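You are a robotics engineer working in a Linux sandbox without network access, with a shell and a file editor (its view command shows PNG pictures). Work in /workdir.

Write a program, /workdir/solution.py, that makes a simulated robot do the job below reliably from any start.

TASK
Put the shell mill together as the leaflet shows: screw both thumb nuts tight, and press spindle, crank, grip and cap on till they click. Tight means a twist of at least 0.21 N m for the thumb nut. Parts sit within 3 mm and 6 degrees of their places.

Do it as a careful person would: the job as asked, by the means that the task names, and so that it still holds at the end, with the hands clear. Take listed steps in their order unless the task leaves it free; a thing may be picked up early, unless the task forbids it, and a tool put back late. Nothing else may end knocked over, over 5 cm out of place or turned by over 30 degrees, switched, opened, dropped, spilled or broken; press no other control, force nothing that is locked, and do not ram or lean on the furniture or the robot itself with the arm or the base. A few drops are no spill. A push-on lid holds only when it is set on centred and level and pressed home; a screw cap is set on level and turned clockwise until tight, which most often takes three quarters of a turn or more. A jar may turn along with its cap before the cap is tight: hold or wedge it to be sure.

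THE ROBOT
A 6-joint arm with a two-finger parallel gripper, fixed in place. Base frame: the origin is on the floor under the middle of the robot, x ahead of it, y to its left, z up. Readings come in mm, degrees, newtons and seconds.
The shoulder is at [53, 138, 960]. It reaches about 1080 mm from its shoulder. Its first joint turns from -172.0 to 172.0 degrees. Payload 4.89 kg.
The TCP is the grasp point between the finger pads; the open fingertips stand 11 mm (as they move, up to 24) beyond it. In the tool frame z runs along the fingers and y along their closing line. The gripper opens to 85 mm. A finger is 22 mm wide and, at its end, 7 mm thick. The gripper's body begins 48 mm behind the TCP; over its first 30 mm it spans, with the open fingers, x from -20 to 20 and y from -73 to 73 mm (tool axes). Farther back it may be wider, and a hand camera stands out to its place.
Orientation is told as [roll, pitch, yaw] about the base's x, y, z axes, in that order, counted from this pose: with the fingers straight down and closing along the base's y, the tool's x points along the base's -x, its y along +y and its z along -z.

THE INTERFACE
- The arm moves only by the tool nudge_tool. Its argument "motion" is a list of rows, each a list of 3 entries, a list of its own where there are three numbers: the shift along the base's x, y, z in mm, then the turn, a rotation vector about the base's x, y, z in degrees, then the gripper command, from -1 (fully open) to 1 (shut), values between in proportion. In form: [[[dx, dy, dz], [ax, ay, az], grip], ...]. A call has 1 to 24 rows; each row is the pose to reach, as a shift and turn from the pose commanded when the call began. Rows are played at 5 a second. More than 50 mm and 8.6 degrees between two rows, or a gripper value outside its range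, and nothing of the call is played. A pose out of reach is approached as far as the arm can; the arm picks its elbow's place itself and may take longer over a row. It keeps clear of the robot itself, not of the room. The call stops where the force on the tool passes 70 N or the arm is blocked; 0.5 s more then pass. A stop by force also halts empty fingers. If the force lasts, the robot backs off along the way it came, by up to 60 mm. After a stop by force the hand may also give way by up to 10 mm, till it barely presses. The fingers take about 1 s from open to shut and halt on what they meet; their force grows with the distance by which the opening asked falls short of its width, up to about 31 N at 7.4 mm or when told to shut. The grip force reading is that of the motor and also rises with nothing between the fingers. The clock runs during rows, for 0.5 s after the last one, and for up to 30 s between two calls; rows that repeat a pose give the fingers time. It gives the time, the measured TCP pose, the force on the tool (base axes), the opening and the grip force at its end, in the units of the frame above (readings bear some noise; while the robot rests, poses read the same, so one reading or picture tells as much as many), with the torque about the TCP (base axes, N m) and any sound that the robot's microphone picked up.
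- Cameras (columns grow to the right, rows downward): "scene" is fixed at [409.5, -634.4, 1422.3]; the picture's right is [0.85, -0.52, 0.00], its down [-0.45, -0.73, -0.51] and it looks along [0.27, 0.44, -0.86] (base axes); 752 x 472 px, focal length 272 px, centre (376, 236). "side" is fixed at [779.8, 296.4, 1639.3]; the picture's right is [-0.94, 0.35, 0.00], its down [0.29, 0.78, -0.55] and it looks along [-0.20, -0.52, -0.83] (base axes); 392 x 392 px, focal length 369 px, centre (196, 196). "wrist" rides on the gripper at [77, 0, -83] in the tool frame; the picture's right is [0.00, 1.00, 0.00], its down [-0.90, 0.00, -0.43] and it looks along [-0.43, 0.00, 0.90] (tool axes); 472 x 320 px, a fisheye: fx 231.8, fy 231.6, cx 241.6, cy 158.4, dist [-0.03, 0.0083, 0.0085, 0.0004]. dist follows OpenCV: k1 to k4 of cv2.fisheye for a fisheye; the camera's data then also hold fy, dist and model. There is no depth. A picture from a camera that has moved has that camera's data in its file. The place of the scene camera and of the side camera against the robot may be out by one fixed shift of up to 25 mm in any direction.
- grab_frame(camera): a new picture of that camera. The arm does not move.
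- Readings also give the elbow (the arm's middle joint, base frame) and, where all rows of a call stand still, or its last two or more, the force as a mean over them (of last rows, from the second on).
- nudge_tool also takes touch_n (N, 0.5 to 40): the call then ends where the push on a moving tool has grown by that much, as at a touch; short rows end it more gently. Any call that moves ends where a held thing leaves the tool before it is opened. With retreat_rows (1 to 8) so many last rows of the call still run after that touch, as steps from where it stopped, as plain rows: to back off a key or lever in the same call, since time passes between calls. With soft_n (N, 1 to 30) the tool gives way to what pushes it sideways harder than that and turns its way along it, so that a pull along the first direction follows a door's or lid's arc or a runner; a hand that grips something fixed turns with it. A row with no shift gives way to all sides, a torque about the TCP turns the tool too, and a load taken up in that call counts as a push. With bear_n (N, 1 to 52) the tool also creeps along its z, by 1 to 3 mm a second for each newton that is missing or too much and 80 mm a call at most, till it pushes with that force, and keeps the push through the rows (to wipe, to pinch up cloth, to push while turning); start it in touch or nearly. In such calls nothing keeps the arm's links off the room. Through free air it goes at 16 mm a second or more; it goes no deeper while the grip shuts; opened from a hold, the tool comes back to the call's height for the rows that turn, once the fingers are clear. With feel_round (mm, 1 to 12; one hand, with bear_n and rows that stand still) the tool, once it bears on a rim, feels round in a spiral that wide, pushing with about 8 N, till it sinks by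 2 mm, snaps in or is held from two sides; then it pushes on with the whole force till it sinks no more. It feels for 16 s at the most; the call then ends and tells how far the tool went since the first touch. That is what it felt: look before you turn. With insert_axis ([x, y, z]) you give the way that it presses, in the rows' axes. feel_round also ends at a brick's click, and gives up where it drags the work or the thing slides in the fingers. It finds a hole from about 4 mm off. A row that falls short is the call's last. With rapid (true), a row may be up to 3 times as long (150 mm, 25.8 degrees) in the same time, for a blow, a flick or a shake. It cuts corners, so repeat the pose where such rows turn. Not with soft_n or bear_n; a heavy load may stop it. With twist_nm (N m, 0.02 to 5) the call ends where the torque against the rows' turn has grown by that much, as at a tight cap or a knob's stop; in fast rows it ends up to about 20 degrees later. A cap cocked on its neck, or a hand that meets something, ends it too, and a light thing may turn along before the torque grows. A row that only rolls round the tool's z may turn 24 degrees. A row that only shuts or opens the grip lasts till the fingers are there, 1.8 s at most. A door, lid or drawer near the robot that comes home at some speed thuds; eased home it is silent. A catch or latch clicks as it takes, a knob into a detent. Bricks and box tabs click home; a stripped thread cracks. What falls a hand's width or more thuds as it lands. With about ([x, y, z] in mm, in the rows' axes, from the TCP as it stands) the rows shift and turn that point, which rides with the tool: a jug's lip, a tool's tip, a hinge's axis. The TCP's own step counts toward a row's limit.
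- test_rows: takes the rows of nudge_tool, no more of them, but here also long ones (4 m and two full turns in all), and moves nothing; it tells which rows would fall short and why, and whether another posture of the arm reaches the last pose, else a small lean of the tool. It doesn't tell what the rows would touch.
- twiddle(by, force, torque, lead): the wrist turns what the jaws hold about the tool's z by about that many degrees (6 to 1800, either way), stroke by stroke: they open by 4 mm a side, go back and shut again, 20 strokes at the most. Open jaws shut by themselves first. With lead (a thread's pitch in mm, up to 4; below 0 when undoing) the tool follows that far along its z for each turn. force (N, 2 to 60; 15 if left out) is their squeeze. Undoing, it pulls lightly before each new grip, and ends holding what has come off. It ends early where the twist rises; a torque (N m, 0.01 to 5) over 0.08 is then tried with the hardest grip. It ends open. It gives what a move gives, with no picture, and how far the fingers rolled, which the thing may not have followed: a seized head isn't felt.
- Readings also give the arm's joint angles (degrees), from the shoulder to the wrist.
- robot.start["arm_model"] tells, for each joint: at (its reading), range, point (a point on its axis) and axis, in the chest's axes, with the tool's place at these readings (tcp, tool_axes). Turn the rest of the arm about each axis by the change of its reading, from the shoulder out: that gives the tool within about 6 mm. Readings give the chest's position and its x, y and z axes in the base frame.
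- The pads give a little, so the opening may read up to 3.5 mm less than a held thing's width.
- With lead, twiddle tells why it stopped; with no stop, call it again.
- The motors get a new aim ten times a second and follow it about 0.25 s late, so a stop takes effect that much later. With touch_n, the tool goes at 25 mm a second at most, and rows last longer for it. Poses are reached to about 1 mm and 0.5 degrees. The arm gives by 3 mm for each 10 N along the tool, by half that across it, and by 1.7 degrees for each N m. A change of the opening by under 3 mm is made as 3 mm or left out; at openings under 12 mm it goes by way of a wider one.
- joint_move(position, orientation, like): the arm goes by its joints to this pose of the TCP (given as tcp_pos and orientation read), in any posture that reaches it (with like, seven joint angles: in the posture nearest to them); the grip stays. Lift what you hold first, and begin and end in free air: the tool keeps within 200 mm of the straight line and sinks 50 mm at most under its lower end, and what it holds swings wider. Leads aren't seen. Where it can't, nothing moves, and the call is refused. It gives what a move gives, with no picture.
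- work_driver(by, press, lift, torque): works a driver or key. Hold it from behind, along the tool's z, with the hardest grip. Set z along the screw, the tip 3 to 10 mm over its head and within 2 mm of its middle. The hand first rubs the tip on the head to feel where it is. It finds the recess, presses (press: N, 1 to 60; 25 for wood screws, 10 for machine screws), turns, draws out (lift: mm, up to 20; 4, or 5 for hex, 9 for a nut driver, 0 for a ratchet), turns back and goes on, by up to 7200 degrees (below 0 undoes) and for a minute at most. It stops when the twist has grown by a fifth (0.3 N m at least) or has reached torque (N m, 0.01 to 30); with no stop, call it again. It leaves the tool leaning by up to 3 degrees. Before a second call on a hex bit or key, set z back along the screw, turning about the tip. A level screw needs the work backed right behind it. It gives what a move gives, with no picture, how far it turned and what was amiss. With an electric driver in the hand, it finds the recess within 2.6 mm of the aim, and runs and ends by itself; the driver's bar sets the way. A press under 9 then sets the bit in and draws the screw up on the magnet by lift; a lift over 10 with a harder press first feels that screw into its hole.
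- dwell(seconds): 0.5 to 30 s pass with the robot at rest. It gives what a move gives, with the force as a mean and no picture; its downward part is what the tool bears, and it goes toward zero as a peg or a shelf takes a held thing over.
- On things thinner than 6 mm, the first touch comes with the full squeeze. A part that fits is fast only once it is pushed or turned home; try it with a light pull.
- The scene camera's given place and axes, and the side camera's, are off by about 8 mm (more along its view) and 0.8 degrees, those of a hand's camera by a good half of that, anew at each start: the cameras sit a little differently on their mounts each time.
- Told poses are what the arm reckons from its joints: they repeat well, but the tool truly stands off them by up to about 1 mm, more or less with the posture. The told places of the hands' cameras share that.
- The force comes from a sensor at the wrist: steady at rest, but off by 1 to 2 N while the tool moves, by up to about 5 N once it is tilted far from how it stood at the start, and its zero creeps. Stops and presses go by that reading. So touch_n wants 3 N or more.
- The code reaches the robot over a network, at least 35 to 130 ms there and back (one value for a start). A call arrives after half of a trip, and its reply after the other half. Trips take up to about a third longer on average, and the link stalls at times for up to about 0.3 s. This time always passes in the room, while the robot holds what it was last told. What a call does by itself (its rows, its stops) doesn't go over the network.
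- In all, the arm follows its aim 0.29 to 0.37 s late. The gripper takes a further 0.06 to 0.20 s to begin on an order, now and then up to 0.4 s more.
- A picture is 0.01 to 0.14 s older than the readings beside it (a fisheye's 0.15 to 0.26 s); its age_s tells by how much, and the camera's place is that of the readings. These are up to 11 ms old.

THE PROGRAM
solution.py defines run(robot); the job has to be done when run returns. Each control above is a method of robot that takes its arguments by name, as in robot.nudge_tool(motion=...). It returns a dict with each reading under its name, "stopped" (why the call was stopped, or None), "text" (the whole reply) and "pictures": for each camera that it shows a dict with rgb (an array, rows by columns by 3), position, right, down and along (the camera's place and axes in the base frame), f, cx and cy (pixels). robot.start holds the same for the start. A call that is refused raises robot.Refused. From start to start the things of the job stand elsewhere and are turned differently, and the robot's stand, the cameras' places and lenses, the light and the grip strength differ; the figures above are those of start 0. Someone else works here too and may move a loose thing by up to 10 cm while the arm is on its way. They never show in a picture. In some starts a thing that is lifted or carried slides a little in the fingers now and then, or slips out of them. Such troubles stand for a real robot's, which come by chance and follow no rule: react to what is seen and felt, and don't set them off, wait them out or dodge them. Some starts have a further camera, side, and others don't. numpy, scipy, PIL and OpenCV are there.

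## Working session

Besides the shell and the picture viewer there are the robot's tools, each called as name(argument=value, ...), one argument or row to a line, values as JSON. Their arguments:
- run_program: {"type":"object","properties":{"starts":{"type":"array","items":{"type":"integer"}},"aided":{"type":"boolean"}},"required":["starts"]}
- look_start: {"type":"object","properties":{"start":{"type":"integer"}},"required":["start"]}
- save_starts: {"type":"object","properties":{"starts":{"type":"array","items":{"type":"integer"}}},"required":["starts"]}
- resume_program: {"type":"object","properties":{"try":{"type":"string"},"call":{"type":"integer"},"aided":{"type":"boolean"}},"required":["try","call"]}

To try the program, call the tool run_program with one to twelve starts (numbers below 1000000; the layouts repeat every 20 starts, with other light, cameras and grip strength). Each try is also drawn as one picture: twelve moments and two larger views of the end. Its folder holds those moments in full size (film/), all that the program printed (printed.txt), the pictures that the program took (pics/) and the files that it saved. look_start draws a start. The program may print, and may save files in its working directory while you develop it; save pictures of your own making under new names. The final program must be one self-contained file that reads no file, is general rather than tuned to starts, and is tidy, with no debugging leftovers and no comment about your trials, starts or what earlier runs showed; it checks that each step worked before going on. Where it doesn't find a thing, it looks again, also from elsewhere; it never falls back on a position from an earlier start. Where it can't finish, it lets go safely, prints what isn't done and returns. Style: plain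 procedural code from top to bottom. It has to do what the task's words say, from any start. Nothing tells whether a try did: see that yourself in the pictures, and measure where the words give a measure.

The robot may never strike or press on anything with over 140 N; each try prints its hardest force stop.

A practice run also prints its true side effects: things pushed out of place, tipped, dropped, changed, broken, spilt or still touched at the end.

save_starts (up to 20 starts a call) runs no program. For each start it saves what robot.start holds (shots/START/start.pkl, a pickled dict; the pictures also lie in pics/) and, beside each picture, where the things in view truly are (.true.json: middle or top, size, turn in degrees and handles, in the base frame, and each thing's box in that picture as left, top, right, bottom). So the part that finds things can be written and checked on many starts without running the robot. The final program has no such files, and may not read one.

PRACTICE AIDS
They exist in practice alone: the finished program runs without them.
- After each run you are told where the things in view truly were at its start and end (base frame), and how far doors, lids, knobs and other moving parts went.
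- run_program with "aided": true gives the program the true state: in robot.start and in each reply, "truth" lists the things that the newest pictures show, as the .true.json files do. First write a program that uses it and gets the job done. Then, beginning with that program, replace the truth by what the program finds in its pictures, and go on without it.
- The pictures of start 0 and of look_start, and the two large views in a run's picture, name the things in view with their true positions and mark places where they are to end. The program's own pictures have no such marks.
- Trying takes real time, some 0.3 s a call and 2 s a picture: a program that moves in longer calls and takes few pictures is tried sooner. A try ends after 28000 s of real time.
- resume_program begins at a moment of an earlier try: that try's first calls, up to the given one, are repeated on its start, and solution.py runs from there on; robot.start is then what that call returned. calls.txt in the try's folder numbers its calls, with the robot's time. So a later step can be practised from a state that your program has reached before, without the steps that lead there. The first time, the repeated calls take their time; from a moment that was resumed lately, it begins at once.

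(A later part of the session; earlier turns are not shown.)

```bash
cd /workdir && cat src/d_motion.py src/e_table.py src/e_tparts.py
```

```text
# ---------------------------------------------------------------- the arm

JOINTS = [0, 1, 3, 4, 5, 6]  # the readings that belong to real joints
WRIST = 242.0  # how far behind the TCP the last two axes cross


def arm_links(angles):
    """For rows of joint angles: the tool's pose, and a point on each joint's axis with that axis."""
    model = W.arm
    pose, points, axes = np.tile(W.chest, (len(angles), 1, 1)), [], []
    for column, joint in enumerate(JOINTS):
        point, axis = np.array(model['point'][joint]), unit(np.array(model['axis'][joint]))
        points.append(pose[:, :3, :3] @ point + pose[:, :3, 3])
        axes.append(pose[:, :3, :3] @ axis)
        step = np.tile(np.eye(4), (len(angles), 1, 1))
        step[:, :3, :3] = Rotation.from_rotvec(np.outer(angles[:, column] - model['at'][joint], axis), True).as_matrix()
        step[:, :3, 3] = point - step[:, :3, :3] @ point
        pose = pose @ step
    tool = shift(*model['tcp'])
    tool[:3, :3] = Rotation.from_matrix(np.array(model['tool_axes']).T).as_matrix()
    return pose @ tool, np.stack(points, 1), np.stack(axes, 1)


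def arm_angles(poses, slack=0):
    """The elbow-up joint angles for these poses of the tool, and which of them the arm takes with ease."""
    poses = np.array(poses)
    wrists = poses[:, :3, 3] - WRIST * poses[:, :3, 2]
    base = np.degrees(np.arctan2(wrists[:, 1], wrists[:, 0]) - np.arcsin(133 / np.maximum(norm(wrists[:, :2], axis=1), 140)))
    angles = np.tile([0.0, 15, 95, 110, 90, 0], (len(poses), 1))
    angles[:, 0] = base
    left = np.swapaxes(arm_links(angles)[0][:, :3, :3], 1, 2) @ poses[:, :3, :3]
    angles[:, 5] = np.degrees(np.arctan2(left[:, 1, 0] - left[:, 0, 1], left[:, 0, 0] + left[:, 1, 1]))
    for _ in range(12):
        tools, points, axes = arm_links(angles)
        swing = np.radians(rotvec(poses[:, :3, :3] @ np.swapaxes(tools[:, :3, :3], 1, 2)))
        miss = np.hstack([(poses - tools)[:, :3, 3] / 300, swing])
        moves = np.concatenate([np.cross(axes, tools[:, None, :3, 3] - points) / 300, axes], 2)
        step = np.linalg.solve(moves @ np.swapaxes(moves, 1, 2) + 1e-3 * np.eye(6), moves @ miss[..., None])[..., 0]
        angles += np.degrees(step / np.maximum(1, np.abs(step).max(1, keepdims=True) / 0.5))
    angles[:, 5] = (angles[:, 5] + 180) % 360 - 180
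    within = np.all((angles + slack > [-102, -80, 22, -40, 25, -160]) & (angles - slack < [160, 100, 150, 240, 155, 160]), 1)
    return angles, within & (norm(miss, axis=1) < 0.01)


def note(reply):
    """Keeps a reply's readings."""
    W.reply = reply
    W.read = shift(*reply['tcp_pos'])
    W.read[:3, :3] = Rotation.from_euler('xyz', reply['orientation'], degrees=True).as_matrix() @ DOWN[:3, :3]
    W.tool = shift(*W.bias) @ W.read
    W.width, W.angles = reply['width'], np.array(reply['joint angles'])[JOINTS]
    W.force = np.array(reply.get('mean force', reply['contact_force']))
    W.clicks += any(line.startswith('heard') and 'snap' in line for line in reply['text'].splitlines())
    return reply


def play(poses, opening=None, rest=0, **options):
    """Leads the tool through the poses.  Gives why it stopped short, or None."""
    W.opening = W.opening if opening is None else opening
    grip = float(np.clip(1 - W.opening / 42.5, -1, 1))
    poses = list(poses) + [poses[-1]] * rest
    while poses:
        count = len(poses) if len(poses) <= 24 else min(24, len(poses) - rest - 1)
        batch, poses = poses[:count], poses[count:]
        rows = [[(pose[:3, 3] - W.aim[:3, 3]).tolist(), rotvec(pose @ inv(W.aim)).tolist(), grip] for pose in batch]
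        reply = note(W.robot.nudge_tool(motion=rows, **options))
        stopped = reply['stopped'] or ('out of reach' if 'out of reach' in reply['text'] else None)
        W.aim = batch[-1]
        astray = norm((W.aim - W.tool)[:3, 3]) > 1.2 or norm(rotvec(W.aim @ inv(W.tool))) > 0.6
        if stopped or 'bear_n' in options or (astray and rest and not poses and norm(W.force) < 6):
            W.aim = W.tool
        if stopped:
            return stopped
    return None


def move(pose, step=15.0, opening=None, rest=0, **options):
    return play(line(W.aim, pose, step), opening, rest, **options)


def set_opening(width, **options):
    play([W.aim], width, rest=2, **options)


def snap():
    """A view from the hand camera.  Its pose also tells the small fixed error of the tool's readings."""
    view = make_view(W.robot.grab_frame(camera='wrist')['pictures']['wrist'])
    view.hand = [*gripper(W.width, 1.0), block((-22, 22), (-75, 75), (-70, -44))]
    view.screens = [(mesh(*view.hand), view.tool)]
    change = (view.tool[:3, 3] - W.tool[:3, 3]) * (0.3 if W.bias.any() else 1.0)
    W.bias, W.tool, W.aim = W.bias + change, shift(*change) @ W.tool, shift(*change) @ W.aim
    return view


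# ---------------------------------------------------------------- keeping clear

CELL, CORNER, CELLS = 2.0, np.array([-640.0, -340.0]), (640, 400)  # a map of heights in the board's frame
BOARD = (-340, 340, -190, 90)  # the white board's edges in the board's frame
BOARD_THICK, TABLE_FRONT = 10.0, -232.0
BOARD_SHAPE = mesh(block(BOARD[:2], BOARD[2:], (-BOARD_THICK, 0)))


def cells(points):
    """The map's cells under points of the board's frame."""
    index = ((points[..., :2] - CORNER) / CELL).astype(int)
    return np.clip(index[..., 0], 0, CELLS[0] - 1), np.clip(index[..., 1], 0, CELLS[1] - 1)


def ground(points, margin=0.0):
    """The height of the board or the table under points of the board's frame; a margin of the board is left out."""
    x, y = points[..., 0], points[..., 1]
    inside = np.min([x - BOARD[0], BOARD[1] - x, y - BOARD[2], BOARD[3] - y], 0)
    return np.where(inside > margin, 0.0, -BOARD_THICK)


def height_map(without=None):
    """The heights of all that is known to stand on the table, a little widened."""
    heights = np.maximum(W.fixed, W.clutter)
    for part in W.parts:
        if part is not without and part is not W.held:
            points = apply(inv(W.site) @ part.pose, SKINS[part.kind])
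            np.maximum.at(heights, cells(points), points[:, 2] + 2)
    return cv2.dilate(heights, np.ones((3, 3), np.uint8))


def room(poses, points, heights):
    """For each pose of the tool, how far these points of it stay above the map."""
    local = inv(W.site) @ np.array(poses)
    points = points @ np.swapaxes(local[:, :3, :3], 1, 2) + local[:, None, :3, 3]
    return (points[..., 2] - heights[cells(points)]).min(1)


def arm_room(angles, heights):
    """For each posture, how far the wrist and the forearm stay above the map."""
    tools, points, _ = arm_links(angles)
    wrist = tools[:, :3, 3] - WRIST * tools[:, :3, 2]
    joints = [points[:, 5], wrist, points[:, 4], points[:, 3], (points[:, 3] * 3 + points[:, 2]) / 4]
    centres = np.stack(joints + [(a + b) / 2 for a, b in zip(joints, joints[1:])], 1)
    ball = 68 * unit(np.array([p for p in product((-2, -1, 0, 1, 2), (-2, -1, 0, 1, 2), (-2, -1, 0)) if any(p)], float))
    points = apply(inv(W.site), (centres[:, 1:, None] + ball).reshape(len(angles), -1, 3))
    wide = cv2.dilate(heights, np.ones((15, 15), np.uint8))
    return (points[..., 2] - wide[cells(points)]).min(1)


def carried_points(width):
    points = hand_points(width)
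    return points if W.held is None else np.vstack([points, apply(W.in_hand, SKINS[W.held.kind][::3])])


def roof(heights):
    """The taut line over evenly spaced heights."""
    corners = [0]
    while corners[-1] < len(heights) - 1:
        rest = heights[corners[-1] + 1:] - heights[corners[-1]]
        corners.append(corners[-1] + 1 + np.argmax(rest / np.arange(1, len(rest) + 1)))
    return np.interp(np.arange(len(heights)), corners, heights[corners])


def way_to(goal, opening):
    """A path to a pose, no higher than is needed to clear what stands in the way, and within the arm's reach."""
    angles, heights = arm_angles([goal])[0][0], height_map()
    wide = cv2.dilate(heights, np.ones((9, 9), np.uint8))
    points = carried_points(max(W.width, opening))
    start, end = W.aim[:3, 3], goal[:3, 3]
    shares = np.linspace(0, 1, int(max(norm(end - start) / 12, norm(angles - W.angles) / 3)) + 3)
    path = arm_links(W.angles + np.outer(shares, angles - W.angles))[0]
    path[0], path[-1] = W.aim, goal
    outward = unit((start + end) * [1, 1, 0])
    for bend in (0, 60, -60, 130, -130, 220):
        path[:, :3, 3] = start + np.outer(shares, end - start) - bend * np.outer(np.sin(np.pi * shares), outward)
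        for _ in range(2):
            lack = np.maximum(12 - room(path, points, wide), 6 - arm_room(arm_angles(path)[0], heights))
            path[:, 2, 3] = roof(path[:, 2, 3] + maximum_filter1d(np.maximum(lack, 0), 3))
        if arm_angles(path, slack=8)[1].all():
            return [W.aim, *path, goal]
    raise Trouble('there is no free way for the hand')


def travel(goal, opening=None, rest=2):
    """Goes to a pose through free air."""
    opening = W.opening if opening is None else opening
    stopped = play(paced(way_to(goal, opening)), opening, rest)
    if not stopped and rest and 1.5 < norm((W.tool - goal)[:3, 3]) < 15:
        stopped = move(goal, 4, rest=rest, touch_n=6)
    if stopped or (rest and norm((W.tool - goal)[:3, 3]) > 5):
        raise Trouble(stopped or 'the arm did not get there')


def paced(poses):
    """Rows along a path that start and end gently and slow down at its corners."""
    fine = [poses[0]]
    for pose in poses[1:]:
        fine += line(fine[-1], pose, 3.0, 0.8)
    fine = np.array(fine)
    ways = np.diff(fine[:, :3, 3], axis=0)
    costs = np.maximum(norm(ways, axis=1) / 40, norm(rotvec(fine[1:] @ inv(fine[:-1])), axis=1) / 7.4)
    slow = np.r_[1, norm(np.diff(unit(ways), axis=0), axis=1) > 0.7].astype(float)
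    slow[-1] = 1
    done = np.cumsum(costs)
    nearest = np.abs(done[:, None] - done[slow > 0]).min(1)
    clock = np.cumsum(costs / np.clip(np.sqrt(nearest + 0.05), 0.3, 1))
    ticks = np.linspace(0, clock[-1], int(np.ceil(clock[-1])) + 2)[1:]
    return list(fine[1:][np.minimum(np.searchsorted(clock, ticks), len(clock) - 1)])[:-1] + [poses[-1]]


def camera_pose(target, yaw, pitch, distance):
    """The tool's pose at which its camera looks at a point from this far, pitch degrees under the level."""
    pose = hand(heading(W.site[:3, 0]) + yaw, pitch - 64.5)
    camera = pose @ CAMERA @ W.mount
    return shift(*(target - distance * camera[:3, 2] - camera[:3, 3])) @ pose


def look(pose, opening=None):
    travel(pose, opening, rest=3)
    return snap()


def viewpoint(part, distance, pitch, taken):
    """The handiest pose from which the camera sees a part at about this pitch, well apart from the views taken."""
    target = apply(part.pose, SHAPES[part.kind].middle)
    choices = np.array(list(product(range(0, 360, 30), (45, 55, 65, 78, 90), (1, 1.3))), float)
    poses = np.array([camera_pose(target, yaw, slope, distance * far) for yaw, slope, far in choices])
    eyes = (poses @ CAMERA)[:, :3, 3]
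    angles, easy = arm_angles(poses)
    heights = height_map()
    wide = cv2.dilate(heights, np.ones((9, 9), np.uint8))
    easy &= (room(poses, carried_points(W.width), wide) > 12) & (arm_room(angles, heights) > 8)
    rays = apply(inv(W.site), target + (eyes - target)[:, None] * np.linspace(0.12, 1, 40)[:, None])
    blocked = np.any(rays[..., 2] < cv2.dilate(height_map(without=part), np.ones((7, 7), np.uint8))[cells(rays)], 1)
    costs = np.abs(angles - W.angles).max(1) / 12 + np.abs(choices[:, 1] - pitch) / 4 + 20 * choices[:, 2] + 30 * blocked
    costs += np.clip(50 - angles[:, 2], 0, None) / 4 + np.clip(np.abs(angles[:, 5]) - 110, 0, None) / 10
    counts = part.pose[:3, :2 if part.kind == 'spindle' else 3]  # a step along a rod shows nothing new of it
    for view in taken:
        costs += 25 * (unit((eyes - target) @ counts) @ unit((view.pose[:3, 3] - target) @ counts) > np.cos(np.radians(32)))
    costs += W.random.uniform(0, 12 if W.troubles else 0, len(costs))  # after a failure, look from elsewhere
    if not easy.any():
        raise Lost('there is no place to look from')
    return poses[np.argmin(np.where(easy, costs, np.inf))]


# ---------------------------------------------------------------- finding the board

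WHITE, BLUE, WARM = 1, 2, 3


def tints(view):
    """Sorts a picture's pixels into white, blue and warm ones."""
    red, green, blue = np.moveaxis(cv2.GaussianBlur(view.image, (0, 0), 0.8) + 5, 2, 0)
    warmth = (red - blue) / (red + blue)
    white = (green > 100) & (warmth > 0) & (warmth < 0.28) & (np.abs(red - green) < 0.12 * (red + green))
    return np.select([white, (warmth <= 0) & (blue > 55), (warmth > 0.28) & (red > 1.2 * green)], [WHITE, BLUE, WARM])


def sample(view, layer, points):
    """What a layer of the picture holds at points of the base frame; 0 outside of it."""
    pixels = project(view, points)
    inside = in_picture(view, pixels) & ((points - view.pose[:3, 3]) @ view.pose[:3, 2] > 0)
    index = np.where(inside[..., None], pixels + 0.5, 0).astype(int)
    return layer[index[..., 1], index[..., 0]] * inside


def stand(places):
    """Upright poses from rows of x, y, z and heading."""
    poses = np.tile(np.eye(4), (len(places), 1, 1))
    poses[:, :3, :3] = Rotation.from_euler('z', places[:, 3:], degrees=True).as_matrix()
    poses[:, :3, 3] = places[:, :3]
    return poses


def search(views, marks, frame, low, high, batches=3):
    """The upright pose, between bounds in a frame, at which most marks (x, y, z, tint) show their tint; and that share."""
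    random, layers, marks = np.random.default_rng(0), [tints(view) for view in views], np.array(marks, float)
    best, spread = np.zeros((0, 4)), np.subtract(high, low) / (1000 * batches) ** 0.25
    for number in range(-batches, 9):
        if number < 0:
            places = np.vstack([best, random.uniform(low, high, (1000, 4))])
        else:
            places = np.vstack([best, np.repeat(best, 25, 0) + random.normal(size=(1000, 4)) * spread * 0.65 ** number])
        poses = frame @ stand(places)
        points = marks[:, :3] @ np.swapaxes(poses[:, :3, :3], 1, 2) + poses[:, None, :3, 3]
        shares = np.array([(sample(view, layer, points) == marks[:, 3]).mean(1) for view, layer in zip(views, layers)])
        order = np.argsort(-shares.sum(0))[:40]
        best = places[order]
    return poses[order[0]], shares[:, order[0]].max()


def rim(xs, ys, step):
    """Points round a rectangle."""
    across, along = np.arange(xs[0], xs[1], step), np.arange(ys[0], ys[1], step)
    return [(x, y) for x in across for y in ys] + [(x, y) for x in xs for y in along]


def board_marks(gaps):
    marks = [(x, y, 74, WARM) for x, y in rim((-50, 50), (-48, 48), 20)]
    for gap in gaps:
        for sign, z, tint in ((-1, 0, WHITE), (1, -BOARD_THICK, BLUE)):
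            edges = np.array(BOARD) + sign * gap * np.array([-1, 1, -1, 1])
            marks += [(x, y, z, tint) for x, y in rim(edges[:2], edges[2:], 80)]
    return marks


def leaflet_marks():
    """Its white margin, and the blue table round its foot."""
    half, deep, high = LEAFLET.size / [2, 2, 1]
    slope = [(x, -deep * (1 - z / high), z, WHITE) for x, z in rim((6 - half, half - 6), (6, high - 6), 30)]
    foot = [(x, -deep - gap, 0, BLUE) for x in np.linspace(-half, half, 12) for gap in (6, 14)]
    return slope + foot + [(x, y - deep, 0, BLUE) for x in (-half - 12, half + 12) for y in (0, 20, 40, 60)]


# ---------------------------------------------------------------- finding the parts

# A hue is the logarithms of red over green and of green over blue, with the board as white.
TABLE_HUE = np.array([-0.23, -0.2])


def floor_plan():
    """The middle of each cell of the map, on the board or the table."""
    plan = np.stack(np.meshgrid(*[CORNER[i] + CELL * (np.arange(CELLS[i]) + 0.5) for i in (0, 1)], indexing='ij'), -1)
    return np.dstack([plan, ground(plan)])


def light(view):
    """A picture's brightness and hue, as logarithms."""
    logs = np.log(cv2.GaussianBlur(view.image, (0, 0), 0.5) + 6) - W.white
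    return np.dstack([logs.mean(2), logs[..., :2] - logs[..., 1:]]).astype(np.float32)


def hand_mask(view):
    """Where the hand is in the picture."""
    mask = np.zeros(view.image.shape[:2], np.uint8)
    for solid in view.hand:
        cv2.fillConvexPoly(mask, cv2.convexHull(project(view, apply(view.tool, skin(mesh(solid), 12))).astype(np.int32)), 1)
    return cv2.dilate(mask, np.ones((13, 13), np.uint8))


def seen_from_above(views):
    """For each cell: how surely all views show something other than bare ground there (0 to 1), its hue, and
    whether it was seen at all."""
    plan = floor_plan()
    points, on_board = apply(W.site, plan), plan[..., 2] == 0
    bare = np.where(on_board[..., None], 0, TABLE_HUE)
    filled, hues, total = np.ones(CELLS, np.float32), np.zeros((*CELLS, 2)), np.full(CELLS, 1e-9)
    for view in views:
        pixels, steep = project(view, points), unit(view.pose[:3, 3] - points)[..., 2]
        flat = cv2.remap(np.dstack([light(view), hand_mask(view)]), pixels.astype(np.float32), None, cv2.INTER_LINEAR)
        valid = in_picture(view, pixels) & (flat[..., 3] == 0) & (steep > 0.62)
        off_hue = norm(flat[..., 1:3] - bare, axis=2)
        plain, level = valid & (off_hue < 0.17), np.zeros(CELLS)
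        for size in (61, 31, 21):
            for side in (on_board, ~on_board):
                weight = (plain & side).astype(np.float32)
                level[side] = (cv2.blur(flat[..., 0] * weight, (size, size)) / (cv2.blur(weight, (size, size)) + 1e-4))[side]
            plain = valid & (off_hue < 0.17) & (flat[..., 0] > level - 0.25)
        patches = cv2.morphologyEx(np.hypot(off_hue, 0.7 * (flat[..., 0] - level)), cv2.MORPH_OPEN, np.ones((4, 4)))
        spots = np.abs(flat[..., 0] - [median_filter(flat[..., 0], size) for size in ((25, 1), (1, 25))]).min(0)
        shown = np.maximum(patches / 0.3 - 0.4, cv2.GaussianBlur(np.minimum(spots, 0.3), (0, 0), 1.0) / 0.15 - 0.15)
        filled[valid] = np.clip(shown, 0, filled)[valid]
        weight = valid * steep ** 12
        hues, total = hues + flat[..., 1:3] * weight[..., None], total + weight
    return filled, hues / total[..., None], total > 1e-3
```

```bash
cd /workdir && cat src/e_uparts.py src/f_grasp.py
```

```text
def streaks(views):
    """For each cell: how sharply the shade varies there (0 to 1).  Bright steel shows so, even on the white board."""
    plan, sharpest, steepest = floor_plan(), np.zeros(CELLS, np.float32), np.zeros(CELLS)
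    points = apply(W.site, plan + 5 * UP)
    for view in views:
        pixels = project(view, points)
        flat = cv2.remap(np.dstack([light(view), hand_mask(view)]), pixels.astype(np.float32), None, cv2.INTER_LINEAR)
        steep = unit(view.pose[:3, 3] - points)[..., 2] * in_picture(view, pixels) * (flat[..., 3] == 0)
        spread = cv2.morphologyEx(flat[..., 0].copy(), cv2.MORPH_GRADIENT, np.ones((3, 3)))
        sharpest[steep > steepest] = np.clip(spread / 0.3 - 0.3, 0, 1)[steep > steepest]
        steepest = np.maximum(steep, steepest)
    joined = cv2.morphologyEx(sharpest, cv2.MORPH_CLOSE, np.ones((3, 3)))
    bands = cv2.morphologyEx(joined, cv2.MORPH_OPEN, cv2.getStructuringElement(cv2.MORPH_ELLIPSE, (5, 5)))
    board_edge = cv2.morphologyEx(plan[..., 2].copy(), cv2.MORPH_GRADIENT, np.ones((7, 7))) > 0
    return bands * np.where(board_edge, 0.2, 1)


# How each kind looks from above: its hue (None for steel), length and width.  The easiest to tell come first.
LOOKS = {'drawer': ((0.41, 0.32), 102, 100), 'hopper': ((1.1, 0.14), 78, 78), 'bar': (None, 132, 23),
         'crank': (None, 115, 16), 'nut': ((0.24, 0.9), 27, 27), 'holder': ((0.26, 0.38), 38, 38), 'spindle': (None, 142, 11),
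         'grip': ((0.46, 0.53), 31, 31), 'spacer': ((-0.34, -0.59), 21, 21), 'cap': ((0.93, 0.02), 20, 20),
         'ring': (None, 49, 49), 'cone': (None, 30, 30), 'spring': (None, 16, 16)}


def candidates(kind, filled, hues, free):
    """The likeliest spots (x, y, heading, score) for a kind of part in a map from above."""
    hue, length, width = LOOKS[kind]
    hue, palest = (np.array(hue), 0.5) if hue else (TABLE_HUE, -0.3)
    off_hue = norm(hues - np.clip(hues @ hue / (hue @ hue), palest, 1.3)[..., None] * hue, axis=2)
    alike = (filled * np.exp(-0.5 * (off_hue / 0.16) ** 2)).astype(np.float32)
    if length <= 50:
        _, patches, sizes, _ = cv2.connectedComponentsWithStats((alike > 0.4).astype(np.uint8))
        alike[(patches > 0) & (sizes[patches, cv2.CC_STAT_AREA] * CELL ** 2 > 4 * length * width + 1000)] *= 0.4
    x, y = CELL * (np.mgrid[:91, :91] - 45)
    headings, scores = [0] if length == width else range(0, 180, 5), []
    for angle in np.radians(headings):
        along, across = x * np.cos(angle) + y * np.sin(angle), y * np.cos(angle) - x * np.sin(angle)
        gap = np.hypot(x, y) - width / 2 if length == width else np.maximum(abs(along) - length / 2, abs(across) - width / 2)
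        inner, outer = gap < 0, (gap > 2) & (gap < 8)
        scores.append(cv2.filter2D(alike, -1, inner / inner.sum() - outer / outer.sum()))
    best, found = np.max(scores, 0) * free, []
    for _ in range(4 + W.searches):
        i, j = np.unravel_index(best.argmax(), CELLS)
        if best[i, j] > max(0.05, 0.3 * found[0][3] if found else 0):
            found.append((*(CORNER + CELL * (np.array([i, j]) + 0.5)), headings[np.argmax([s[i, j] for s in scores])], best[i, j]))
        cv2.circle(best, (int(j), int(i)), int(max(0.7 * length, 20) / CELL), 0, -1)
    return found


def ground_gap(kind, pose):
    points = apply(inv(W.site) @ pose, SKINS[kind])
    return (points[:, 2] - ground(points, 1.5)).min()


def lies(kind, middle, yaw):
    """The ways in which a part may lie on the ground with its middle over a point of the board's frame."""
    if kind == 'holder':
        turns = [turn(z=angle) for angle in range(0, 90, 15)]
    elif kind == 'drawer':
        turns = [turn(z=yaw + side + angle) for side in range(0, 360, 90) for angle in (-15, -10, -5, 0, 5, 10, 15)]
    elif kind in ('bar', 'crank', 'spindle'):
        rolls = {'bar': (0, 40, 90), 'crank': (0, 90, -90, 120, -120, 170), 'spindle': (0,)}[kind]
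        turns = [turn(z=yaw + end + angle) @ turn(x=roll) @ turn(y=90 * (kind == 'spindle'))
                 for end in (0, 180) for angle in (-7, -3.5, 0, 3.5, 7) for roll in rolls]
    else:
        slopes = {'hopper': (0, 60, 180), 'grip': (0, 55, 80, 180), 'spring': (0, 45, 90), 'spacer': (0, 45, 90),
                  'cap': (0, 45, 90, 180)}.get(kind, (0, 30, 55, 90, 180))
        turns = [turn(z=angle) @ turn(y=slope) for slope in slopes for angle in range(0, 360, 24 if slope % 180 else 360)]
        turns += [shift(x, y) for x, y in product(max(11, LOOKS[kind][1] / 3.5) * np.array([-1, 0, 1]), repeat=2) if x or y]
    poses = [W.site @ shift(*middle[:2]) @ way @ shift(*-SKINS[kind].mean(0)) for way in turns]
    level = W.site[2, 3] + ground(middle)  # a guess that overlaps the board's edge may yet lie beside it
    return [shift(z=-drop) @ pose for pose in poses
            for drop in np.unique(np.round([ground_gap(kind, pose), apply(pose, SKINS[kind])[:, 2].min() - level], 1))]


def tumbled(kind, middles):
    """Poses of a part with its middle at these points, each turned at random."""
    poses = np.tile(np.eye(4), (len(middles), 1, 1))
    poses[:, :3, :3], poses[:, :3, 3] = Rotation.random(len(middles), W.random).as_matrix(), middles
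    return poses @ shift(*-SHAPES[kind].middle)


def merit(kind, pose, views, screens, aloft):
    """How well a part lying so explains the views: the edges found, less those missing, in pixels per view."""
    total = 0.0
    for view in views:
        points, directions, outer = outline(SHAPES[kind], pose, view, screens, 1.5)
        if len(points) > 3:
            miss, weight, _ = find_edges(view, points, directions, 1.5)
            found = np.sqrt(weight) * np.exp(-0.5 * (miss / 0.6) ** 2)
            total += np.sum(np.where(outer, found - 0.35, 0.6 * (found - 0.3))) * 1.5
    gap = ground_gap(kind, pose)
    return total / len(views) * (1 if total < 0 or (aloft and gap > 0) else 1 / (1 + (gap / 6) ** 2))


def slide(kind, pose, views, screens):
    """Shifts a pose to where its outline lies best on edges of the views; gives how well, and the new pose."""
    middle = apply(pose, SHAPES[kind].middle)
    pixel = np.mean([norm(view.pose[:3, 3] - middle) / view.lens['f'] for view in views])
    offsets = pixel * np.array(list(product(np.arange(-12, 13, 1.5), np.arange(-12, 13, 1.5), (-5, -2.5, 0, 2.5))))
    scores = -0.5 * (offsets[:, 2] / pixel) ** 2 / 6
    for view in views:
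        points, directions, outer = outline(SHAPES[kind], pose, view, screens, 2.0)
        every = len(points) // 60 + 1
        if len(points) > 3:
            pixels, slopes, (x, y) = across_edges(view, points[::every], directions[::every])
            grid = pixels[:, None] + offsets @ np.swapaxes(slopes, 1, 2)
            tensors = cv2.remap(view.edges, grid.astype(np.float32), None, cv2.INTER_LINEAR)
            found = np.maximum(np.einsum('nmk,nk->nm', tensors, np.stack([x * x - y * y, 2 * x * y], 1)), 0)
            scores = scores + 2 * every * np.where(outer[::every], 1, 0.6) @ (found - 0.25) / len(views)
    return scores.max(), shift(*offsets[scores.argmax()]) @ pose


def locate(kind, starts, views, screens=(), aloft=False):
    """The best fit of a part from several first guesses: its merit, its pose and the share of its edges found."""
    fits = [slide(kind, pose, views, screens) for pose in starts]
    for count, reaches in ((8, (4, 3, 2.5)), (3, (3, 2.5, 2, 1.5, 1.5))):
        starts = [one[1] for one in sorted(fits, key=lambda one: -one[0])[:count]]
        fits = [fit(SHAPES[kind], pose, views, (6, 6, 3, 20, 20, 20), reaches=reaches, screens=screens) for pose in starts]
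        fits = [(merit(kind, pose, views, screens, aloft), pose, share) for pose, share in fits]
    return max(fits, key=lambda one: one[0])


def settle(kind, pose, views):
    """Sets a part that stands nearly level on even ground exactly so, the right way up if both ways are alike.  A
    round one that lies over is set on the ground, and rolled so that its y axis is level."""
    shape = SHAPES[kind]
    middle = apply(pose, shape.middle)
    if kind in EITHER_WAY_UP and pose[2, 2] < 0:
        pose = pose @ about(shape.middle, turn(x=180))
    foot = ground(apply(inv(W.site) @ pose, SKINS[kind][SKINS[kind][:, 2] < 1]), 1.5)
    even = np.ptp(foot) == 0 or ground(apply(inv(W.site) @ pose, SKINS[kind].mean(0))) == 0
    if tilt(pose) < (7 if even else 2) and kind != 'spindle' and ground_gap(kind, pose) < 6:
        pose = shift(*middle) @ turn(z=heading(pose[:3, 0])) @ shift(*-shape.middle)
        pose = shift(z=-ground_gap(kind, pose)) @ pose
        pose = fit(shape, pose, views, (5, 5, 0.15, 0.01, 0.01, 10), reaches=(3, 2, 1.5))[0]
    elif kind in BANDS:
        pose, gap = pose @ turn(z=heading(pose[2, :2])), ground_gap(kind, pose)
        pose = shift(z=-gap if 0 < gap < 3 else 0) @ pose
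    return pose


def shadow(part, views):
    """The cells of the map that a known part covers, or hides from the steepest of the views."""
    points, covered = apply(inv(W.site) @ part.pose, SKINS[part.kind]), np.zeros(CELLS, np.uint8)
    eye = apply(inv(W.site), nearest_views(views, apply(part.pose, SHAPES[part.kind].middle), 1)[0].pose[:3, 3])
    cast = eye + (points - eye) * ((eye[2] - ground(points)) / np.maximum(eye[2] - points[:, 2], 30))[:, None]
    cv2.fillConvexPoly(covered, cv2.convexHull(np.stack(cells(np.vstack([points, cast[points[:, 2] < 110]]))[::-1], 1).astype(np.int32)), 1)
    return cv2.dilate(covered, np.ones((5, 5), np.uint8)) > 0


def nearest_views(views, point, count):
    def slant(view):
        unseen = not in_picture(view, project(view, point)) or screened(view, point[None])[0]
        return unseen - unit(view.pose[:3, 3] - point)[2]
    return sorted(views, key=slant)[:count]


def new_part(kind, pose, name=None):
    """Adds a part to the known ones.  It has a name once it is where it belongs."""
    W.parts.append(SimpleNamespace(kind=kind, pose=pose, name=name, seat=None, clicks=W.clicks, bad_holds=[]))
    return W.parts[-1]


def misled(kind, pose):
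    """How often a closer look has not found such a part there."""
    return sum(other == kind and norm(point - apply(pose, SHAPES[kind].middle)) < 20 for other, point in W.misses)


def find_part(kind, views, filled, hues, free):
    """The likeliest pose of a part of this kind on the table, or None."""
    best, best_pose = 0.0, None
    for x, y, yaw, score in candidates(kind, filled, hues, free):
        spot = np.array([x, y, ground(np.array([x, y]))])
        near = nearest_views(views, apply(W.site, spot), 3)
        eye = apply(inv(W.site), near[0].pose[:3, 3])
        spot[1] += (eye[1] - y) * SHAPES[kind].size[2] / 3 / eye[2]
        value, pose, _ = locate(kind, lies(kind, spot, yaw), near)
        value *= np.sqrt(score) * 0.5 ** misled(kind, pose)
        if value > best:
            best, best_pose = value, pose
    say('found', kind, best_pose is not None and desc(best_pose), round(best))
    return best_pose


def spindle_in_holder(views):
    """The spindle's pose if it stands in its holder, or None."""
    for holder in [part for part in W.parts if part.kind == 'holder']:
        near = nearest_views(views, holder.pose[:3, 3], 3)
        pose, share = fit(SHAPES['spindle'], holder.pose, near, (2, 2, 0.01, 1, 1, 0.01), screens=screens_for('spindle', holder.pose))
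        if share > 0.4:
            return pose
    return None


def screens_for(kind, pose):
    """The known things that may hide some of a loose part."""
    middle = apply(pose, SHAPES[kind].middle)
    screens = [(SHAPES[part.kind], part.pose) for part in W.parts if kind == 'spindle' and part.kind == 'holder']
    screens += [(BOARD_SHAPE, W.site)] if ground(apply(inv(W.site), middle)) < 0 else []
    return screens + (built() if np.abs(apply(inv(W.mill), middle)[:2]).max() < 115 else [])


def find_parts(kinds, views):
    """Finds parts of these kinds in views from above, and maps whatever else is on the table."""
    filled, hues, seen = seen_from_above(views)
    table = (W.fixed <= 0) & (floor_plan()[..., 1] > TABLE_FRONT)
    free = cv2.erode((table & seen).astype(np.uint8), np.ones((9, 9))) > 0
    unknown = ~np.any([shadow(part, views) for part in W.parts], 0)
    for kind in sorted(kinds, key=list(LOOKS).index):
        pose = spindle_in_holder(views) if kind == 'spindle' else None
        if pose is None:
            signs = streaks(views) * table if kind == 'spindle' else filled
            pose = find_part(kind, views, signs * unknown, hues, free)
        if pose is not None:
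            pose = settle(kind, pose, nearest_views(views, pose[:3, 3], 3))
            unknown &= ~shadow(new_part(kind, pose, 'holder' if kind == 'holder' else None), views)
    unknown &= (filled > 0.5) & table
    other = cv2.morphologyEx(unknown.astype(np.uint8), cv2.MORPH_OPEN, np.ones((17, 17)))
    other = cv2.dilate(other, np.ones((31, 31))) & unknown
    W.clutter = np.where(cv2.dilate(other, np.ones((5, 5))), 70, -BOARD_THICK).astype(np.float32)
# ---------------------------------------------------------------- taking hold

# Round parts: the band that the pads take (width, from, to), and the lowest that a fingertip may reach.
BANDS = {'spindle': (10, 100, 140, 108), 'spring': (16, 0, 12, 1.5), 'cone': (17, 20, 28, 18), 'ring': (48, 0, 22, 9),
         'nut': (27.4, 4.5, 14.3, 1.5), 'spacer': (20, 0, 23, 3), 'cap': (19.6, 0, 14, 3), 'grip': (29.6, 25, 33, 8)}
# How the hand may lean against a part as that goes into the mill, the best first.
ANY_LEAN = (0, 20, -20, 35, -35, 48, -48)
LEANS = {'spindle': (0, 25, -25), 'spring': (33, 45, -33, -45), 'cone': (33, 45, -33, -45), 'ring': (38, 42, 45, -36),
         'nut': ANY_LEAN, 'spacer': ANY_LEAN, 'cap': ANY_LEAN, 'grip': ANY_LEAN}


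def hold(point, yaw, lean, width, depth, aside=0.0, cost=0.0, swing=np.eye(4), firm=True):
    """A way to hold a part: the point lies between the pads, depth behind their tips and aside of their middle.

    swing leads from the part's frame as it lies to its frame once it is held.
    """
    pose = shift(*point) @ hand(yaw, lean) @ shift(-aside, 0, depth - fingertip(width))
    return SimpleNamespace(pose=pose, width=width, cost=cost, point=np.array(point, float), yaw=yaw, swing=swing, firm=firm)


def round_holds(kind, leans, lowest, least=5.5):
    """Holds across a round part in which at least so much of its band lies on the pads."""
    width, low, high, _ = BANDS[kind]
    band, holds = np.c_[np.zeros((40, 2)), np.linspace(low, high, 40)], []
    ends = [np.eye(4)] + [about(SHAPES[kind].middle, turn(x=180))] * (kind in EITHER_WAY_UP)
    for (rank, lean), aside, depth in product(enumerate(leans), (-8, -6, -3, 0, 3, 6, 8), np.arange(-6, 14, 1.5)):
        one = hold((0, 0, (low + high) / 2), 0, lean, width, depth, aside)
        tip = fingertip(width)
        on_pad = apply(inv(one.pose), band)
        touching = np.mean((np.abs(on_pad[:, 0]) < 10.5) & (on_pad[:, 2] < tip) & (on_pad[:, 2] > tip - 37)) * (high - low)
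        clear = abs(lean) > 55 or apply(one.pose, [(-11, 0, tip), (11, 0, tip)])[:, 2].min() >= lowest
        if touching >= least and clear and (least < 5 or abs(aside) <= 6 * bool(lean)):
            cost = 1.5 * rank + 12 * (1 - touching / (high - low)) + 0.15 * abs(aside) + 0.2 * abs(min(depth, 7) - 7)
            cost += 3 * max(0, 5.5 - touching) + 2 * max(0, abs(aside) - 6)
            holds += [hold(one.point, yaw, lean, width, depth, aside, cost, end, touching > 4)
                      for yaw in range(0, 360, 15) for end in ends]
    return holds


def slanting_holds():
    """Holds on the lying spindle from which the arm can still raise it; the pads' corners bear its lopsided weight."""
    holds = []
    for z, yaw, lean, under in product((88, 100, 113, 127), (0, 180), (60, -60, 70, -70), (7, 3.9, 3.2)):
        sine, cosine = np.sin(np.radians(abs(lean))), np.cos(np.radians(lean))
        cost = 6 + 2 * (z - 65) * sine * cosine / under
        holds.append(hold((0, 0, z), yaw, lean, 10, (under - 11 * cosine) / sine, cost=cost))
    return holds


def fitting_holds(kind):
    """The holds with which a part can go into the mill."""
    if kind == 'drawer':
        return [hold((x, -40, 50), yaw, 0, 8, depth, cost=cost) for yaw in (0, 180)
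                for x, depth, cost in ((0, 12, 0), (22, 20, 3), (-22, 20, 3))]
    if kind == 'hopper':
        return [hold(apply(turn(z=yaw), (0, side * 41, 46)), yaw, lean, 4, 5, cost=cost) for yaw in range(0, 360, 15)
                for side in (-1, 1) for lean, cost in ((28, 0), (-28, 3))]
    if kind == 'bar':
        return [hold((x, 0, 10), yaw, 0, 22, depth, cost=8 - depth + 2 * ((x > 0) == (yaw > 0)))
                for x in (-30, 30) for yaw in (0, 180) for depth in (7.5, 6)]
    if kind == 'crank':
        return [hold((x, 0, 9), yaw, 0, 14, depth, cost=8 - depth + (x - 28) / 8 + 2 * (yaw > 0))
                for x in (28, 45, 62) for yaw in (0, 180) for depth in (7.5, 6)]
    return round_holds(kind, LEANS[kind], BANDS[kind][3]) + (slanting_holds() if kind == 'spindle' else [])


def moving_holds(part):
    """The holds with which a part can be moved or turned towards upright."""
    if part.kind == 'hopper' and tilt(part.pose) > 110:
        return [hold((0, 0, 5), yaw, lean, 56.6, 1.5, cost=cost) for yaw in range(0, 360, 15)
                for lean, cost in ((130, 0), (-130, 1), (150, 6), (-150, 7))]
    if part.kind in ('drawer', 'hopper'):
        return fitting_holds(part.kind)
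    if part.kind == 'spindle' and tilt(part.pose) > 45:
        return [hold((0, 0, 71 + off), yaw + roll, lean, 10, depth, cost=abs(off) / 8 + abs(roll) / 3 + 2 * (4 - depth))
                for off, yaw, roll, lean, depth in product(range(-56, 57, 14), (0, 180), (0, 8, -8), (90, -90), (4, 3, 2))]
    if part.kind in BANDS:
        return round_holds(part.kind, (0, 20, -20, 35, -35, 48, 65, 80, -48, -65, 95, -80, 115, -95, 135, -115), 1.5, 2.5)
    places, wide, thick = ((0, -25, 25, -48, 48), 22, 10) if part.kind == 'bar' else ((46, 32, 60), 14, 9)
    side = min((0, 90, 180, 270), key=lambda roll: tilt(part.pose @ turn(x=roll)) + 10 * (roll > 0))
    width, deep = (thick, wide) if side % 180 else (wide, thick)
    holds = []
    for (rank, x), end, lean, askew, contact in product(enumerate(places), (0, 180), (0, 20, -20, 35), range(-27, 28, 9), (6.5, 5, 3.5)):
        cost = 1.5 * (rank + 6.5 - contact) + (askew / 9) ** 2 + abs(lean) / 4
        depth = (contact - deep / 2) * np.cos(np.radians(lean)) - 5 * abs(np.sin(np.radians(lean)))
        grasp = hold((x, 0, thick / 2), end, lean, width, depth, cost=cost)
        grasp.swing = about(grasp.point, turn(x=askew))  # the part turns so as the pads meet its faces
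        grasp.pose = about(grasp.point, turn(x=side)) @ grasp.pose
        holds.append(grasp)
    return holds


def pad_points(widths):
    return np.vstack([skin(mesh(*gripper(width)[::3]), 3.5) for width in widths])


def hand_fits(poses, widths, heights, least):
    """At which poses the fingers stay at least so far above the map, and the hand and the arm are clear and in reach,
    there and a little way back along the fingers."""
    whole = hand_points(max(widths))
    fits = room(poses, pad_points(widths), heights) > least
    for back in (shift(), shift(z=-45)):
        if fits.any():
            fits[fits] = room(poses[fits] @ back, whole[whole[:, 2] < 2], heights) > 4
        if fits.any():
            angles, easy = arm_angles(poses[fits] @ back)
            fits[fits] = easy & (arm_room(angles, heights) > 8)
    return fits


def awkwardness(poses):
    """How far from its handiest posture the arm is at these poses and on the way to them."""
    angles, (farthest, within) = arm_angles(poses)[0], arm_angles(shift(z=40) @ poses @ shift(z=-45))
    return np.abs(angles[:, 5]) / 60 + np.abs(angles[:, 4] - 90) / 40 + np.clip(55 - farthest[:, 2], 0, None) / 6 + 1e3 * ~within


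def seat_for(name, grasp, heights):
    """The part's place in the mill's frame, turned (where it is round) so that the hand has room; or None."""
    kind = kind_of(name)
    if kind in ('drawer', 'crank', 'bar'):
        turns = [0, 180] if kind == 'bar' else [0]
    else:
        yaws = {'left nut': (0, 180, 90, 270), 'right nut': (180, 0, 90, 270), 'hopper': (0, 180),
                'spindle': (90, 120, 60, 45, 135, 15, 165, 0, 180, 345, 195, 240, 300),
                'spring': (90, 270), 'cone': (90, 270), 'ring': (90, 270)}.get(name, (90, 120, 60, 270))
        turns = [yaw - grasp.yaw for yaw in yaws]
    seats = np.array([PLACES[name] @ turn(z=angle) for angle in turns])
    if kind == 'drawer':
        fits = arm_angles(W.mill @ seats @ grasp.pose)[1]
    else:
        entry, stop, _ = ENTRIES[kind]
        fits = hand_fits(W.mill @ shift(z=max(stop, 0)) @ seats @ grasp.pose, [grasp.width, grasp.width + 10], heights, -1.5)
        fits &= arm_angles(W.mill @ shift(z=entry + 30) @ seats @ grasp.pose)[1]
    return seats[np.argmax(fits)] if fits.any() else None


def rank_holds(part, holds):
    """The holds that can be taken where the part lies, the best first, each with the opening to come in with."""
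    heights = height_map(without=part)
    wide = cv2.dilate(heights, np.ones((7, 7), np.uint8))
    holds = sorted(holds, key=lambda grasp: grasp.cost)
    poses, width, found = part.pose @ np.array([grasp.swing @ grasp.pose for grasp in holds]), holds[0].width, []
    downward = np.flatnonzero(poses[:, 2, 2] < -0.5)
    for batch, (spare, extra) in product(np.array_split(downward, len(downward) // 300 + 1), ((16, 0), (8, 6))):
        if not len(batch) or (len(found) > 250 and holds[batch[0]].cost > min(found)[0]):
            break
        opening = min(width + spare, 85)
        pads = pad_points((width, opening))
        good = batch[room(poses[batch] @ shift(z=-12), pads, heights) > 2]
        good = good[hand_fits(poses[good], (width, opening), heights, 0.9)] if len(good) else good
        if len(good):
            tight = np.clip(-room(poses[good], pads, wide), 0, 12) / 2
            tight += np.clip(20 - room(poses[good], hand_points(opening), wide), 0, 30) / 6
            costs = [holds[i].cost + extra for i in good] + tight + awkwardness(poses[good])
            costs += sum(6 * (norm(rotvec(poses[good] @ inv(bad)), axis=1) < 25) for bad in part.bad_holds)
            found += [(cost, i, opening) for cost, i in zip(costs, good) if cost < 1e3]
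    return [(holds[i], opening) for _, i, opening in sorted(found)]
```

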